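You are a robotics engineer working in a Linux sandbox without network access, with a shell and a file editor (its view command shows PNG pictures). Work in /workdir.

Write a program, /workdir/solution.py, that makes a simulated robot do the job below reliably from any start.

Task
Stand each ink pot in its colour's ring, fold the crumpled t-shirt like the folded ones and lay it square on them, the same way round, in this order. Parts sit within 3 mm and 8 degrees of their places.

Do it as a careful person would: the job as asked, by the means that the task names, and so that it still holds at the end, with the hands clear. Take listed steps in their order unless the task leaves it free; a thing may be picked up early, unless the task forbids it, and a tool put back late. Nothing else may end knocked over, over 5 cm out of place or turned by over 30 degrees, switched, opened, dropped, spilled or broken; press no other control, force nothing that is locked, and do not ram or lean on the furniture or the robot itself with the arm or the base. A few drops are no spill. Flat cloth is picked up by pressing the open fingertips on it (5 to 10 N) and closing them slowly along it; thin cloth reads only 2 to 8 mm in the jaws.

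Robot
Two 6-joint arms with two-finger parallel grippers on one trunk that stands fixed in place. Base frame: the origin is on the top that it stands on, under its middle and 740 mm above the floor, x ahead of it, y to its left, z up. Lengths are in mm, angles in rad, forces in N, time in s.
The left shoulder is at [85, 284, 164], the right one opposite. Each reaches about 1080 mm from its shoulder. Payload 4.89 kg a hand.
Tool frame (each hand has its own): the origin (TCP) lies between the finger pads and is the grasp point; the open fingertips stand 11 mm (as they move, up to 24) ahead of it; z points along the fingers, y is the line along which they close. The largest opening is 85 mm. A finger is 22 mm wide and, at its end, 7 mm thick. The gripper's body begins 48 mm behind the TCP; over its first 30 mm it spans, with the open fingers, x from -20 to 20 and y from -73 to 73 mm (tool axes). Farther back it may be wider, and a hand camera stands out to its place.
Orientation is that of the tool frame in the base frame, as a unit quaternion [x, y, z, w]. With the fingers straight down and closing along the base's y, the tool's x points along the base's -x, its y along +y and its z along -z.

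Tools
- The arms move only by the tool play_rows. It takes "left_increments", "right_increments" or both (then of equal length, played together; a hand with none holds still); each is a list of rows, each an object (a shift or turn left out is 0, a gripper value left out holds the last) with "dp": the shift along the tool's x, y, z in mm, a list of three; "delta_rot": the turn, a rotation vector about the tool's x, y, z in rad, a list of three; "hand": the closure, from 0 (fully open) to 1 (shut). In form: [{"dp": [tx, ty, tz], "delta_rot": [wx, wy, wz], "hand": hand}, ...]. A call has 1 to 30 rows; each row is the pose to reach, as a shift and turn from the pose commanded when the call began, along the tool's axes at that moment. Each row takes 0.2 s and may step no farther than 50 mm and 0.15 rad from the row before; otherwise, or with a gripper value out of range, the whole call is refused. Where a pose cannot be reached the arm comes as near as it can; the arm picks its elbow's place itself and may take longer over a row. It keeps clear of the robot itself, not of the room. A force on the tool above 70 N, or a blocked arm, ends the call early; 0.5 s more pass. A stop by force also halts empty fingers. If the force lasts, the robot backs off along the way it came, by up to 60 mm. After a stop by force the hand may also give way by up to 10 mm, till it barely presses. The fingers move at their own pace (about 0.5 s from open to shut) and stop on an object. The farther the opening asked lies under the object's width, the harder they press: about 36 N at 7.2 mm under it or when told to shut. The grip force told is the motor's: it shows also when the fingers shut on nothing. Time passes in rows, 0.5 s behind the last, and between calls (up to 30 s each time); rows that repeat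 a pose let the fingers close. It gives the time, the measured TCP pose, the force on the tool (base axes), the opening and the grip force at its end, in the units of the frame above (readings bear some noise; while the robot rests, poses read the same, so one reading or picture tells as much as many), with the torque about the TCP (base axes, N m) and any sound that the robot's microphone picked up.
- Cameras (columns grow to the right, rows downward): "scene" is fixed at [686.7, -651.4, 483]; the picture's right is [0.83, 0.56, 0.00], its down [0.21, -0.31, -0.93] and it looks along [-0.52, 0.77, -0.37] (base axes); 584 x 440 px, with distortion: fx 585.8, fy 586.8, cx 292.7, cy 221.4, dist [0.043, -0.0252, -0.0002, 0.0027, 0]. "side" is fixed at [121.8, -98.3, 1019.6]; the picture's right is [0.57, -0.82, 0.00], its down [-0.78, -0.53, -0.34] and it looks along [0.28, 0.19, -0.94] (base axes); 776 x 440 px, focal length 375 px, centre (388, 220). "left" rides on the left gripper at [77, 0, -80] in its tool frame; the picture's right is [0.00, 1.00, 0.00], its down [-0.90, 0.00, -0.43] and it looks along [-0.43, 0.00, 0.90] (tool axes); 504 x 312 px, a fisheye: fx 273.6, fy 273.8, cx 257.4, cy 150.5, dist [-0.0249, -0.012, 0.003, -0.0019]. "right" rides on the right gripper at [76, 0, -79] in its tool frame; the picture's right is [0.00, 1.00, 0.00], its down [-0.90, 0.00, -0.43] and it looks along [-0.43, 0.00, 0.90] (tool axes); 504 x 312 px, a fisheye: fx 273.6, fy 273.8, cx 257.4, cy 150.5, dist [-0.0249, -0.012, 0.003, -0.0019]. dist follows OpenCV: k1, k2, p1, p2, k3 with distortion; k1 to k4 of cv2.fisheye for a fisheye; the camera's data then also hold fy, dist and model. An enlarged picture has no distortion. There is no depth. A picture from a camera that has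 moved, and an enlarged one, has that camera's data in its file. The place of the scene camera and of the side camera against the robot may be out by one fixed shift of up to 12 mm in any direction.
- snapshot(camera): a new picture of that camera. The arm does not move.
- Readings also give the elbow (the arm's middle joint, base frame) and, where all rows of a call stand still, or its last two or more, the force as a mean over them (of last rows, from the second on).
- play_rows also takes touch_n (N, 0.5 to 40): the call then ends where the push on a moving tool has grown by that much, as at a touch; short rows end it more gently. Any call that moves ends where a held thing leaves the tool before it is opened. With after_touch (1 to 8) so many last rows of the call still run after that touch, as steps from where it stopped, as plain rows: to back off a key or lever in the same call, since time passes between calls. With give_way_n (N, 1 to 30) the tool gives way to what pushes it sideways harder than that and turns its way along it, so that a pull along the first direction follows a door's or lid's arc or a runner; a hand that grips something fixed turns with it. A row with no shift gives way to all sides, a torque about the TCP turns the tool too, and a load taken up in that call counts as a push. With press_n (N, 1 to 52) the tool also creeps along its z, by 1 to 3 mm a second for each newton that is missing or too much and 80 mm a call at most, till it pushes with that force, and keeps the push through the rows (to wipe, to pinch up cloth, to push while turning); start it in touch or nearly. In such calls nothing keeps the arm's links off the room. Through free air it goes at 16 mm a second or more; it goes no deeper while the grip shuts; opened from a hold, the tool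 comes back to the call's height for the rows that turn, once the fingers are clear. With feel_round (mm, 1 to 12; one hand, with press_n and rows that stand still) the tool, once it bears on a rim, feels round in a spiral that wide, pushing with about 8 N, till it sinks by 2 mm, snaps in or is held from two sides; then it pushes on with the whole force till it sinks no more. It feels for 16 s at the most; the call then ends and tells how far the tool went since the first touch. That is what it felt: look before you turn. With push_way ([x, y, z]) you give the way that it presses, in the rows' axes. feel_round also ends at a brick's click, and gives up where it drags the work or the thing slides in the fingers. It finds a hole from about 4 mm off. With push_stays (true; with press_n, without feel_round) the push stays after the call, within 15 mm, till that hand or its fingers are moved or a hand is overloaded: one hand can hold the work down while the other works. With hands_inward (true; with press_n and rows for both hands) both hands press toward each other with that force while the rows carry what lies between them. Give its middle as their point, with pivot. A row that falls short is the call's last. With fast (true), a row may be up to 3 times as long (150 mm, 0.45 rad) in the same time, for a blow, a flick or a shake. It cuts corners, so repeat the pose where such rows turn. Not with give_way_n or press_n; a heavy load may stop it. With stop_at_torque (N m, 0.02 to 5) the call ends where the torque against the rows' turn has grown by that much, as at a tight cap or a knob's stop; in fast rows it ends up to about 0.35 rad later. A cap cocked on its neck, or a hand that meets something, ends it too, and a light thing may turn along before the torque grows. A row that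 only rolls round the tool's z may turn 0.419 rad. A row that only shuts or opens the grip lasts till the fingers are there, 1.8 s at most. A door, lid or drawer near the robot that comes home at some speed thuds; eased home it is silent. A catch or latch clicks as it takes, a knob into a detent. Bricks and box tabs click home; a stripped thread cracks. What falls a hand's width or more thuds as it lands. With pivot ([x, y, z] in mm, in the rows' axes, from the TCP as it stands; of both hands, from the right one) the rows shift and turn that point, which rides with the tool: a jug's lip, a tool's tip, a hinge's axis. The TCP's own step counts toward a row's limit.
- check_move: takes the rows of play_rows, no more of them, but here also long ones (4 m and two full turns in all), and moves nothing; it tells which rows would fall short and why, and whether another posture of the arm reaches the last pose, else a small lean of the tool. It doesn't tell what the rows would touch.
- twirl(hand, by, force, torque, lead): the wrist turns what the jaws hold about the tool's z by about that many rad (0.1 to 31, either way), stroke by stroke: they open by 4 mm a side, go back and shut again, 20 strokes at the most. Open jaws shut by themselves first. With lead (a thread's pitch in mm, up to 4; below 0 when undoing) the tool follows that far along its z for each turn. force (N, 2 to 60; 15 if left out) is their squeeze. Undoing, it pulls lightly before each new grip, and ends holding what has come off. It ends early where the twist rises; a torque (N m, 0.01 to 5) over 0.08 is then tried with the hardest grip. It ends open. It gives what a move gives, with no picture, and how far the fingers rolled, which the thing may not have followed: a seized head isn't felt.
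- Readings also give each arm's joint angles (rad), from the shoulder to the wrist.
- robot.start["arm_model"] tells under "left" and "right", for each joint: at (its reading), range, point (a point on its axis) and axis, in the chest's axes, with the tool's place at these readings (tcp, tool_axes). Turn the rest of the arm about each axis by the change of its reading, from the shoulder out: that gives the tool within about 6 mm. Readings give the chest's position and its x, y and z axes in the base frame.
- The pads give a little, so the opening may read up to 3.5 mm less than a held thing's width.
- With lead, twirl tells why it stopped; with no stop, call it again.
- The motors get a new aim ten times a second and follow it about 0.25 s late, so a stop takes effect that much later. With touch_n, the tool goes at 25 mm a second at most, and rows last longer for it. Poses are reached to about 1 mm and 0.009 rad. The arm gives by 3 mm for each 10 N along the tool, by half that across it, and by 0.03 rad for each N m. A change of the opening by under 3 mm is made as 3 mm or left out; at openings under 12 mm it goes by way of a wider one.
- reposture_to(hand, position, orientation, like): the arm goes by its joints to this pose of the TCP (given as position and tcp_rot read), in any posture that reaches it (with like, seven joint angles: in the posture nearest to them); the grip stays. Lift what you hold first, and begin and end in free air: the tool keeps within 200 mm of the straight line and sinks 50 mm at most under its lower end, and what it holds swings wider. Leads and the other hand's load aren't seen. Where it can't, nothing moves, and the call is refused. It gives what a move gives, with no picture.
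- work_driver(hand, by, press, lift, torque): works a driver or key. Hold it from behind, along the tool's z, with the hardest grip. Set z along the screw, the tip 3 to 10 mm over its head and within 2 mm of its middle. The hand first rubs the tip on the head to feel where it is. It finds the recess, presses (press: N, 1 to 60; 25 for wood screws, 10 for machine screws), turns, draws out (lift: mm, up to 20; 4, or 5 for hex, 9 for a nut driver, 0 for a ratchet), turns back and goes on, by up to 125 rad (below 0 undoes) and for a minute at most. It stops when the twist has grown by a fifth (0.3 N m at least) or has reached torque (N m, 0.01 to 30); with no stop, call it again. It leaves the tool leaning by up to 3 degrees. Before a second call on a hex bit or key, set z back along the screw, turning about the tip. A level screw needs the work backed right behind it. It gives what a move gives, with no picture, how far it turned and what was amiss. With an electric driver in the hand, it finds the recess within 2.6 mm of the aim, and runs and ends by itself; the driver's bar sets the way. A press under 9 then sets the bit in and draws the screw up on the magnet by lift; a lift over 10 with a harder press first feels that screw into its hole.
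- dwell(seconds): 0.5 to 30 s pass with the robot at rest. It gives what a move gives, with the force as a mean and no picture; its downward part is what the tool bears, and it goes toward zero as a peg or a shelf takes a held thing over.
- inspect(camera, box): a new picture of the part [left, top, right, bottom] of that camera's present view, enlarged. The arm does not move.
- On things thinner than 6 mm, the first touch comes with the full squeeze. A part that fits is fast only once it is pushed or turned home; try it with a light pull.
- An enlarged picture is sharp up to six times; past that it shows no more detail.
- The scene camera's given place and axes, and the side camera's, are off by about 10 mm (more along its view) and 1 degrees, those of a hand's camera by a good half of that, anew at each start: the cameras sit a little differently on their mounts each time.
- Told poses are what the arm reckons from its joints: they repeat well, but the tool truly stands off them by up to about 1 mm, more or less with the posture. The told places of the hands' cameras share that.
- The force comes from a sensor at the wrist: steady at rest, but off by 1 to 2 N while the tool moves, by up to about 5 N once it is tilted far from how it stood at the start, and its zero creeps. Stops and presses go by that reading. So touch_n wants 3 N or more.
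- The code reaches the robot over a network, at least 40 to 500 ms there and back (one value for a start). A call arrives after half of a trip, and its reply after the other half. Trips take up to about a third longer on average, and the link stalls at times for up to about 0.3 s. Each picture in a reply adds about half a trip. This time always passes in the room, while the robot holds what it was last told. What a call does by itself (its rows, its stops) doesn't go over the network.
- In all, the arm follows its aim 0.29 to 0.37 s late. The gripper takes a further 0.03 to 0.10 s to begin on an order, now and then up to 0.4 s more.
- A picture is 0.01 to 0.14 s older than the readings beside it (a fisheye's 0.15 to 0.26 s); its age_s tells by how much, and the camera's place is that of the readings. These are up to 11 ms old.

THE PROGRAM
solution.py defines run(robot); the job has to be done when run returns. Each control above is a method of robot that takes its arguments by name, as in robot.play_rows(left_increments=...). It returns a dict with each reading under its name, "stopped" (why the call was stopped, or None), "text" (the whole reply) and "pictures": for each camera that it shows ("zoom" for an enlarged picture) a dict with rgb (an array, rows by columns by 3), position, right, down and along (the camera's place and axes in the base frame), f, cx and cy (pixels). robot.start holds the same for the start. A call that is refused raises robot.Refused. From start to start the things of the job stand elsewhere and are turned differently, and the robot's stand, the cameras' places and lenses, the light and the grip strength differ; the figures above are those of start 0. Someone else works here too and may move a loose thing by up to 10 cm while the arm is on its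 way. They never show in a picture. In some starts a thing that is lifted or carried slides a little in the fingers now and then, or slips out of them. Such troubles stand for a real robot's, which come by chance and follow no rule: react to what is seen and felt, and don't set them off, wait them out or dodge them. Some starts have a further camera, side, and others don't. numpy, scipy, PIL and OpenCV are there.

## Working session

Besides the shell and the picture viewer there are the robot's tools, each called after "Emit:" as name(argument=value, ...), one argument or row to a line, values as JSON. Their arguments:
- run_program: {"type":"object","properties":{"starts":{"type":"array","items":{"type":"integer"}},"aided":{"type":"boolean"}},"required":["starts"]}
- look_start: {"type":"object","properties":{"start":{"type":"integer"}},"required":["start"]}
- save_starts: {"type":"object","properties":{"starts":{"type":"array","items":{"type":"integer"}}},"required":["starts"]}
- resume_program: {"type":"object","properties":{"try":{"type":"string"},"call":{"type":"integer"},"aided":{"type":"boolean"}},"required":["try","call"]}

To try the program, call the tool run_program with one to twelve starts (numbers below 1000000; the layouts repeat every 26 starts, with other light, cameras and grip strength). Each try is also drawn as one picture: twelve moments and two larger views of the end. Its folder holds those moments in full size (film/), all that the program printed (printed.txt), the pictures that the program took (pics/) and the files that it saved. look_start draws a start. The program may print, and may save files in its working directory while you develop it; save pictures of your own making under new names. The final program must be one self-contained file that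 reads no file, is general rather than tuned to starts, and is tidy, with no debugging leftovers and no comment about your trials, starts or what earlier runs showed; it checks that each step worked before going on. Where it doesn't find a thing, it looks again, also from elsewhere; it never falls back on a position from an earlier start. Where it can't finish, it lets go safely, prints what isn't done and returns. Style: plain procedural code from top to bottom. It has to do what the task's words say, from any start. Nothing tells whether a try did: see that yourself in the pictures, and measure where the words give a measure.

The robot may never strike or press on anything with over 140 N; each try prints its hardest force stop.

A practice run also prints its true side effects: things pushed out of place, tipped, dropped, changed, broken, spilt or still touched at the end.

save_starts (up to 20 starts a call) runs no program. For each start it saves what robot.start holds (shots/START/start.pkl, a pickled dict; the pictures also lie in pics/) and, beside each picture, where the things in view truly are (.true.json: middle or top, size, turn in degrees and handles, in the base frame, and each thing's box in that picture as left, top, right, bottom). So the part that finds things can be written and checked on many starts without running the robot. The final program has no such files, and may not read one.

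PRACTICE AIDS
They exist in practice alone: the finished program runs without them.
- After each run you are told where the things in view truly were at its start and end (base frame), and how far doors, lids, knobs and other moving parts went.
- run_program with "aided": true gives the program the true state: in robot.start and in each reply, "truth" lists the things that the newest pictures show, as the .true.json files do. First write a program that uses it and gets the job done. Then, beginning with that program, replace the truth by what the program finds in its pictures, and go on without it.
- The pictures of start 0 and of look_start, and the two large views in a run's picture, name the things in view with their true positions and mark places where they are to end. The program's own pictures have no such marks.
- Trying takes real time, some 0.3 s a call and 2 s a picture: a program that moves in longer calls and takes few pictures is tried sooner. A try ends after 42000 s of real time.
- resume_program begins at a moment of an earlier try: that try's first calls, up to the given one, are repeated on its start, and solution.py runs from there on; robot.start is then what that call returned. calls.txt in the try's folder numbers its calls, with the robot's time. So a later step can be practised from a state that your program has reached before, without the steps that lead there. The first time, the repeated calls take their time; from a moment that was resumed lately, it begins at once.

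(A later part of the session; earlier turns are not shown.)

```bash
cd /workdir && grep -h "TRUTH\|KEPT" runs/032_start34/log.txt | cut -c1-420; echo; grep -h TRUTH runs/030_start23/log.txt | tail -4 | cut -c1-420; echo; grep -h TRUTH runs/032_start29/log.txt | tail -5 | cut -c1-420; grep -n "pic my/04[2-9]\|pic my/05" runs/032_start34/log.txt | tr '\n' ' '; sed -n 160,175p runs/032_start34/calls.txt | cut -c1-120
```

```text
 TRUTH {'centre': [341, 282, 21], 'top_z': 67.0, 'own_corners': [[382, 277, 2], [393, 299, 2], [324, 377, 1], [452, 202, 1]], 'lies_open': 0.3, 'neck': [344, 233, 1]}
 TRUTH {'centre': [341, 282, 21], 'top_z': 67.0, 'own_corners': [[382, 277, 2], [393, 299, 2], [324, 377, 1], [452, 202, 1]], 'lies_open': 0.3, 'neck': [344, 233, 1]}
KEPT at call 136
 TRUTH {'centre': [439, 134, 7], 'top_z': 37.0, 'own_corners': [[256, -9, 4], [274, 271, 10], [518, 334, 7], [527, -91, 1]], 'lies_open': 0.6, 'neck': [412, 124, 6]}
 TRUTH {'centre': [439, 134, 7], 'top_z': 37.0, 'own_corners': [[256, -9, 4], [274, 271, 10], [518, 334, 7], [527, -91, 1]], 'lies_open': 0.6, 'neck': [412, 124, 6]}
 TRUTH {'centre': [368, 129, 5], 'top_z': 30.0, 'own_corners': [[527, -78, 5], [234, -84, 9], [196, 212, 8], [529, 225, 1]], 'lies_open': 0.9, 'neck': [372, 326, 2]}
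 TRUTH {'centre': [368, 129, 5], 'top_z': 30.0, 'own_corners': [[527, -78, 5], [234, -84, 9], [196, 212, 8], [529, 225, 1]], 'lies_open': 0.9, 'neck': [372, 326, 2]}
 TRUTH {'centre': [384, 126, 6], 'top_z': 35.0, 'own_corners': [[515, -83, 6], [319, -93, 16], [311, 216, 16], [525, 221, 1]], 'lies_open': 0.7, 'neck': [362, 323, 2]}
 TRUTH {'centre': [384, 126, 6], 'top_z': 35.0, 'own_corners': [[515, -83, 6], [319, -93, 16], [311, 216, 16], [525, 221, 1]], 'lies_open': 0.7, 'neck': [362, 323, 2]}
 TRUTH {'centre': [374, 126, 8], 'top_z': 35.0, 'own_corners': [[405, -81, 17], [344, -94, 11], [334, 213, 17], [413, 230, 19]], 'lies_open': 0.5, 'neck': [380, 324, 2]}
 TRUTH {'centre': [374, 126, 8], 'top_z': 35.0, 'own_corners': [[405, -81, 17], [344, -94, 11], [334, 213, 17], [413, 230, 19]], 'lies_open': 0.5, 'neck': [380, 324, 2]}
KEPT at call 180
 TRUTH {'centre': [370, 222, 14], 'top_z': 43.0, 'own_corners': [[411, 343, 2], [351, 298, 27], [331, 209, 12], [411, 225, 12]], 'lies_open': 0.2, 'neck': [376, 315, 2]}
KEPT at call 193

 TRUTH {'centre': [374, 57, 7], 'top_z': 47.0, 'own_corners': [[521, -148, 10], [318, -178, 16], [304, 126, 26], [485, 151, 1]], 'lies_open': 0.7, 'neck': [328, 251, 2]}
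 TRUTH {'centre': [359, 55, 8], 'top_z': 47.0, 'own_corners': [[392, -158, 13], [333, -177, 16], [317, 126, 27], [414, 173, 20]], 'lies_open': 0.5, 'neck': [341, 252, 2]}
 TRUTH {'centre': [353, 144, 15], 'top_z': 50.0, 'own_corners': [[362, 257, 11], [299, 213, 35], [318, 128, 23], [414, 166, 16]], 'lies_open': 0.2, 'neck': [346, 242, 2]}
 TRUTH {'centre': [376, 513, 56], 'top_z': 81.0, 'own_corners': [[285, 469, 53], [272, 601, 50], [342, 549, 46], [343, 449, 57]], 'lies_open': 0.3, 'neck': [264, 510, 43]}

 TRUTH {'centre': [296, 30, 6], 'top_z': 37.0, 'own_corners': [[166, 257, 2], [384, 249, 18], [366, -49, 12], [174, -47, 1]], 'lies_open': 0.7, 'neck': [315, -167, 2]}
 TRUTH {'centre': [306, 30, 9], 'top_z': 41.0, 'own_corners': [[247, 253, 12], [366, 251, 17], [356, -48, 12], [210, -60, 3]], 'lies_open': 0.6, 'neck': [305, -166, 2]}
 TRUTH {'centre': [306, 30, 9], 'top_z': 41.0, 'own_corners': [[247, 253, 12], [366, 251, 17], [356, -48, 12], [210, -60, 3]], 'lies_open': 0.6, 'neck': [305, -166, 2]}
 TRUTH {'centre': [307, -55, 15], 'top_z': 60.0, 'own_corners': [[240, -145, 34], [370, -132, 38], [352, -50, 11], [208, -58, 4]], 'lies_open': 0.3, 'neck': [303, -164, 2]}
 TRUTH {'centre': [325, 476, 56], 'top_z': 84.0, 'own_corners': [[278, 406, 43], [271, 561, 12], [313, 550, 53], [274, 369, 41]], 'lies_open': 0.3, 'neck': [203, 470, 43]}
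450:  pic my/042_flat call 157 455:  pic my/043_flat call 159 465:  pic my/044_side call 162 473:  pic my/045_side call 168 478:  pic my/046_side call 170 486:  pic my/047_side call 172 494:  pic my/048_side call 178 500:  pic my/049_pile call 180 509:  pic my/050_half call 182 522:  pic my/051_half call 193 530:  pic my/052_packet call 195 160 348.7 s play_rows
161 354.5 s play_rows
162 354.7 s snapshot
163 357.2 s play_rows
164 359.6 s play_rows
165 360.9 s play_rows
166 361.9 s play_rows
167 366.4 s play_rows
168 366.5 s inspect
169 370.0 s play_rows
170 370.2 s snapshot
171 374.5 s play_rows
172 374.7 s snapshot
173 377.2 s play_rows
174 379.7 s play_rows
175 385.4 s play_rows
```

```bash
cd /workdir && cat dev/env.py; cat src/40_room.py; ls runs | tr '\n' ' '; ls shots | tr '\n' ' '
```

```text
"exec this: loads src + devlib into the caller's globals, logs to stdout"
import os,sys,glob,pickle
os.makedirs('/tmp/e_start0',exist_ok=True); os.chdir('/tmp/e_start0')
for f in sorted(glob.glob('/workdir/src/[0-9]*.py'))+['/workdir/dev/devlib.py']: exec(compile(open(f).read(),f,'exec'))
sys.path.insert(0,'/workdir/dev'); from mont import mont
def log(*a):
    if not os.environ.get('QUIET'): print(*[fmt(x) for x in a])
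def fresh(s):
    global START; START=s
    STATE.clear(); st=pickle.load(open(f'/workdir/shots/{s%26}/start.pkl','rb'))
    STATE.update(reading=st, walls=[], blocks=[], mount={h: np.zeros(6) for h in HANDS}); return true_room(s)
def pics(pattern):
    return [pickle.load(open(f,'rb'))+(f,) for f in sorted(glob.glob('/workdir/runs/'+pattern))]
def show(ims,cols,labs=None,name='a'): mont([np.clip(i,0,255).astype(np.uint8) for i in ims],cols,f'/workdir/view/{name}.png',labs or ['']*len(ims))
np.set_printoptions(precision=1,suppress=True,linewidth=170)


# ---------------------------------------------------------------- the table and what is on it

BASE = frame((0, 0), 0)
CELL = 4.
MAP_X, MAP_Y = np.arange(-400, 1400, CELL), np.arange(-1000, 1200, CELL)
MAP = place(BASE, MAP_X[:, None], MAP_Y[None])[..., :2]
RACK_HALF = np.array([140., 32.])


def overview(pictures):
    """A map from several pictures: where the bare top shows, what was seen at all, and how much redder than blue it is."""
    bare, warmth, nearest = np.zeros(MAP.shape[:2], bool), np.zeros(MAP.shape[:2]), np.full(MAP.shape[:2], 1000.)
    for picture in pictures:
        rgb, seen = plan_view(picture, BASE, MAP_X, MAP_Y, 5.)
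        tint, _ = tints(rgb, 0.8)
        away = np.linalg.norm(MAP - picture['position'][:2], axis=2)
        better = ndimage.binary_erosion(seen, iterations=3) & (away < nearest)
        bare[better], warmth[better], nearest[better] = bare_mask(tint, seen)[better], (tint[..., 0] - tint[..., 1])[better], away[better]
    return bare, nearest < 1000, warmth


def find_edges(bare, seen, warmth):
    """The top's straight edges as (outward normal, distance from the origin), and those of them at which a wall rises."""
    labels, count = ndimage.label(opened(bare, 3))
    top = np.isin(labels, 1 + np.nonzero(np.bincount(labels.ravel())[1:] * CELL ** 2 > 250 ** 2)[0])
    if not top.any():
        return [], []
    outer = MAP[top & ~ndimage.binary_erosion(top)]
    rim = MAP[top & ndimage.binary_dilation(seen & ~top) & ndimage.binary_erosion(seen, iterations=5)]
    normals = direction(np.arange(0, 360, 0.5))
    limits = np.percentile(outer @ normals.T, 99, axis=0)
    support = (abs(rim @ normals.T - limits) < 10).sum(0).reshape(4, -1)
    best = support.sum(0).argmax()
    edges, walls = [], []
    for k in np.nonzero(support[:, best] * CELL > 200)[0] * support.shape[1] + best:
        along = rim @ normals[k]
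        edges.append((normals[k], np.median(along[abs(along - limits[k]) < 14])))
        beyond = seen & (abs(MAP @ normals[k] - edges[-1][1] - 90) < 60)
        if not beyond.any() or np.median(warmth[beyond]) < 0.35:
            walls.append(edges[-1])
    return edges, walls


def on_table(points):
    """How far these points are inside the top's edges."""
    points = np.asarray(points)[..., :2]
    return np.min([limit - points @ normal for normal, limit in STATE['edges']] + [np.full(points.shape[:-1], 1000.)], axis=0)


def find_rack(things, bare):
    """The frame of the long block that has bare top along both of its sides."""
    offsets = place(BASE, *np.meshgrid(*[np.arange(-44, 45) * CELL] * 2, indexing='ij'))
    best = 0.45, None
    for angle in range(0, 180, 4):
        q = local(frame((0, 0), angle), offsets)
        parts = [(things, (abs(q) < RACK_HALF - 6).all(2))] + [(bare, (abs(q - [0, side * 52]) < [RACK_HALF[0], 8]).all(2)) for side in (1, -1)]
        shares = np.array([cv2.filter2D(mask.astype(np.float32), -1, (part / part.sum()).astype(np.float32)) for mask, part in parts])
        score = shares[0] * np.minimum(shares[1:].min(0) + 0.2, 1)
        if score.max() > best[0]:
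            best = score.max(), frame(MAP.reshape(-1, 2)[score.argmax()], angle)
    log('rack', best)  # DEV
    return best[1]


def find_garments(things, seen):
    """The large patches on the top, the squarest first: middle, and whether all of it was in view."""
    labels, count = ndimage.label(opened(things, 6))
    patches = []
    for k in range(1, count + 1):
        points = MAP[labels == k]
        if len(points) * CELL ** 2 > 110 ** 2:
            border = ndimage.binary_dilation(labels == k, iterations=3) & (labels != k)
            fill = len(points) * CELL ** 2 / np.prod(np.add(cv2.minAreaRect(points.astype(np.float32))[1], CELL))
            patches.append((-fill, *points.mean(0), seen[border].mean() > 0.9, len(points) * CELL ** 2 / 100))
    log('patches', patches)  # DEV
    return [(np.array([x, y]), whole) for _, x, y, whole, _ in sorted(patches)]


def read_overview(pictures):
    """Note the edges and walls; returns the rack's frame and the garments."""
    bare, seen, warmth = overview(pictures)
    STATE['edges'], walls = find_edges(bare, seen, warmth)
    STATE['walls'] = STATE['walls'][:1] + walls
    things = seen & ~bare & (on_table(MAP) > 12)
    rack = find_rack(ndimage.binary_fill_holes(closed(things, 3)), bare)
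    if rack is not None:
        things &= outside(MAP, rack, RACK_HALF) > 15
    return rack, find_garments(things, seen)


def survey():
    """Look the top over, from further places while something is missing. Returns the pictures, the rack, the heap and the pile."""
    tag('survey')  # DEV
    views = {hand: viewpoint(hand, target, 0, 590)[1] for hand, target in (('left', (370, 400)), ('right', (340, -180)))}
    travel(views)
    pictures = [take(hand) for hand in HANDS]
    further = [(800, 550), (650, 50), (250, 650), (350, -550)]
    for attempt in range(7):
        rack, garments = read_overview(pictures)
        log('edges', [(heading(n), d) for n, d in STATE['edges']], 'walls', [(heading(n), d) for n, d in STATE['walls']])  # DEV
        cut = [middle for middle, whole in garments if not whole and attempt < 3]
        if rack is not None and len(garments) == 2 and not cut:
            return pictures, rack, garments[1][0], garments[0][0]
        if not cut and not further:
            break
        target = cut[attempt % len(cut)] if cut else further.pop(0)
        cost, view, hand = min(((*viewpoint(hand, target, outward(hand, target), 560, 8), hand) for hand in HANDS), key=lambda o: o[0])
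        if cost < 100:
            travel_alone(hand, view)
            pictures.append(take(hand))
    raise GiveUp('the rack, the t-shirt or the pile was not found')
003_start0 004_start0 005_start12 005_start2 005_start3 005_start9 006_start0 006_start10 006_start13 006_start17 006_start18 006_start19 006_start20 006_start26 006_start4 006_start6 006_start7 006_start8 007_start1 008_start1 009_start1 010_start1 011_start1 012_start1 013_start1 014_start1 015_start1 016_start1 017_start1 018_start1 019_start105 019_start27 019_start53 019_start79 020_start1 021_start1 022_start1 023_start1 024_start1 025_start1 026_start1 027_start0 027_start1 028_start0 028_start2 028_start9 029_start0 029_start1 029_start2 029_start22 029_start3 029_start4 029_start8 029_start9 030_start0 030_start17 030_start23 030_start6 031_start0 031_start26 031_start52 032_start29 032_start31 032_start34 032_start35 0 1 10 11 12 13 14 15 16 17 18 19 2 20 21 22 23 24 25 3 4 5 6 7 8 9 
```

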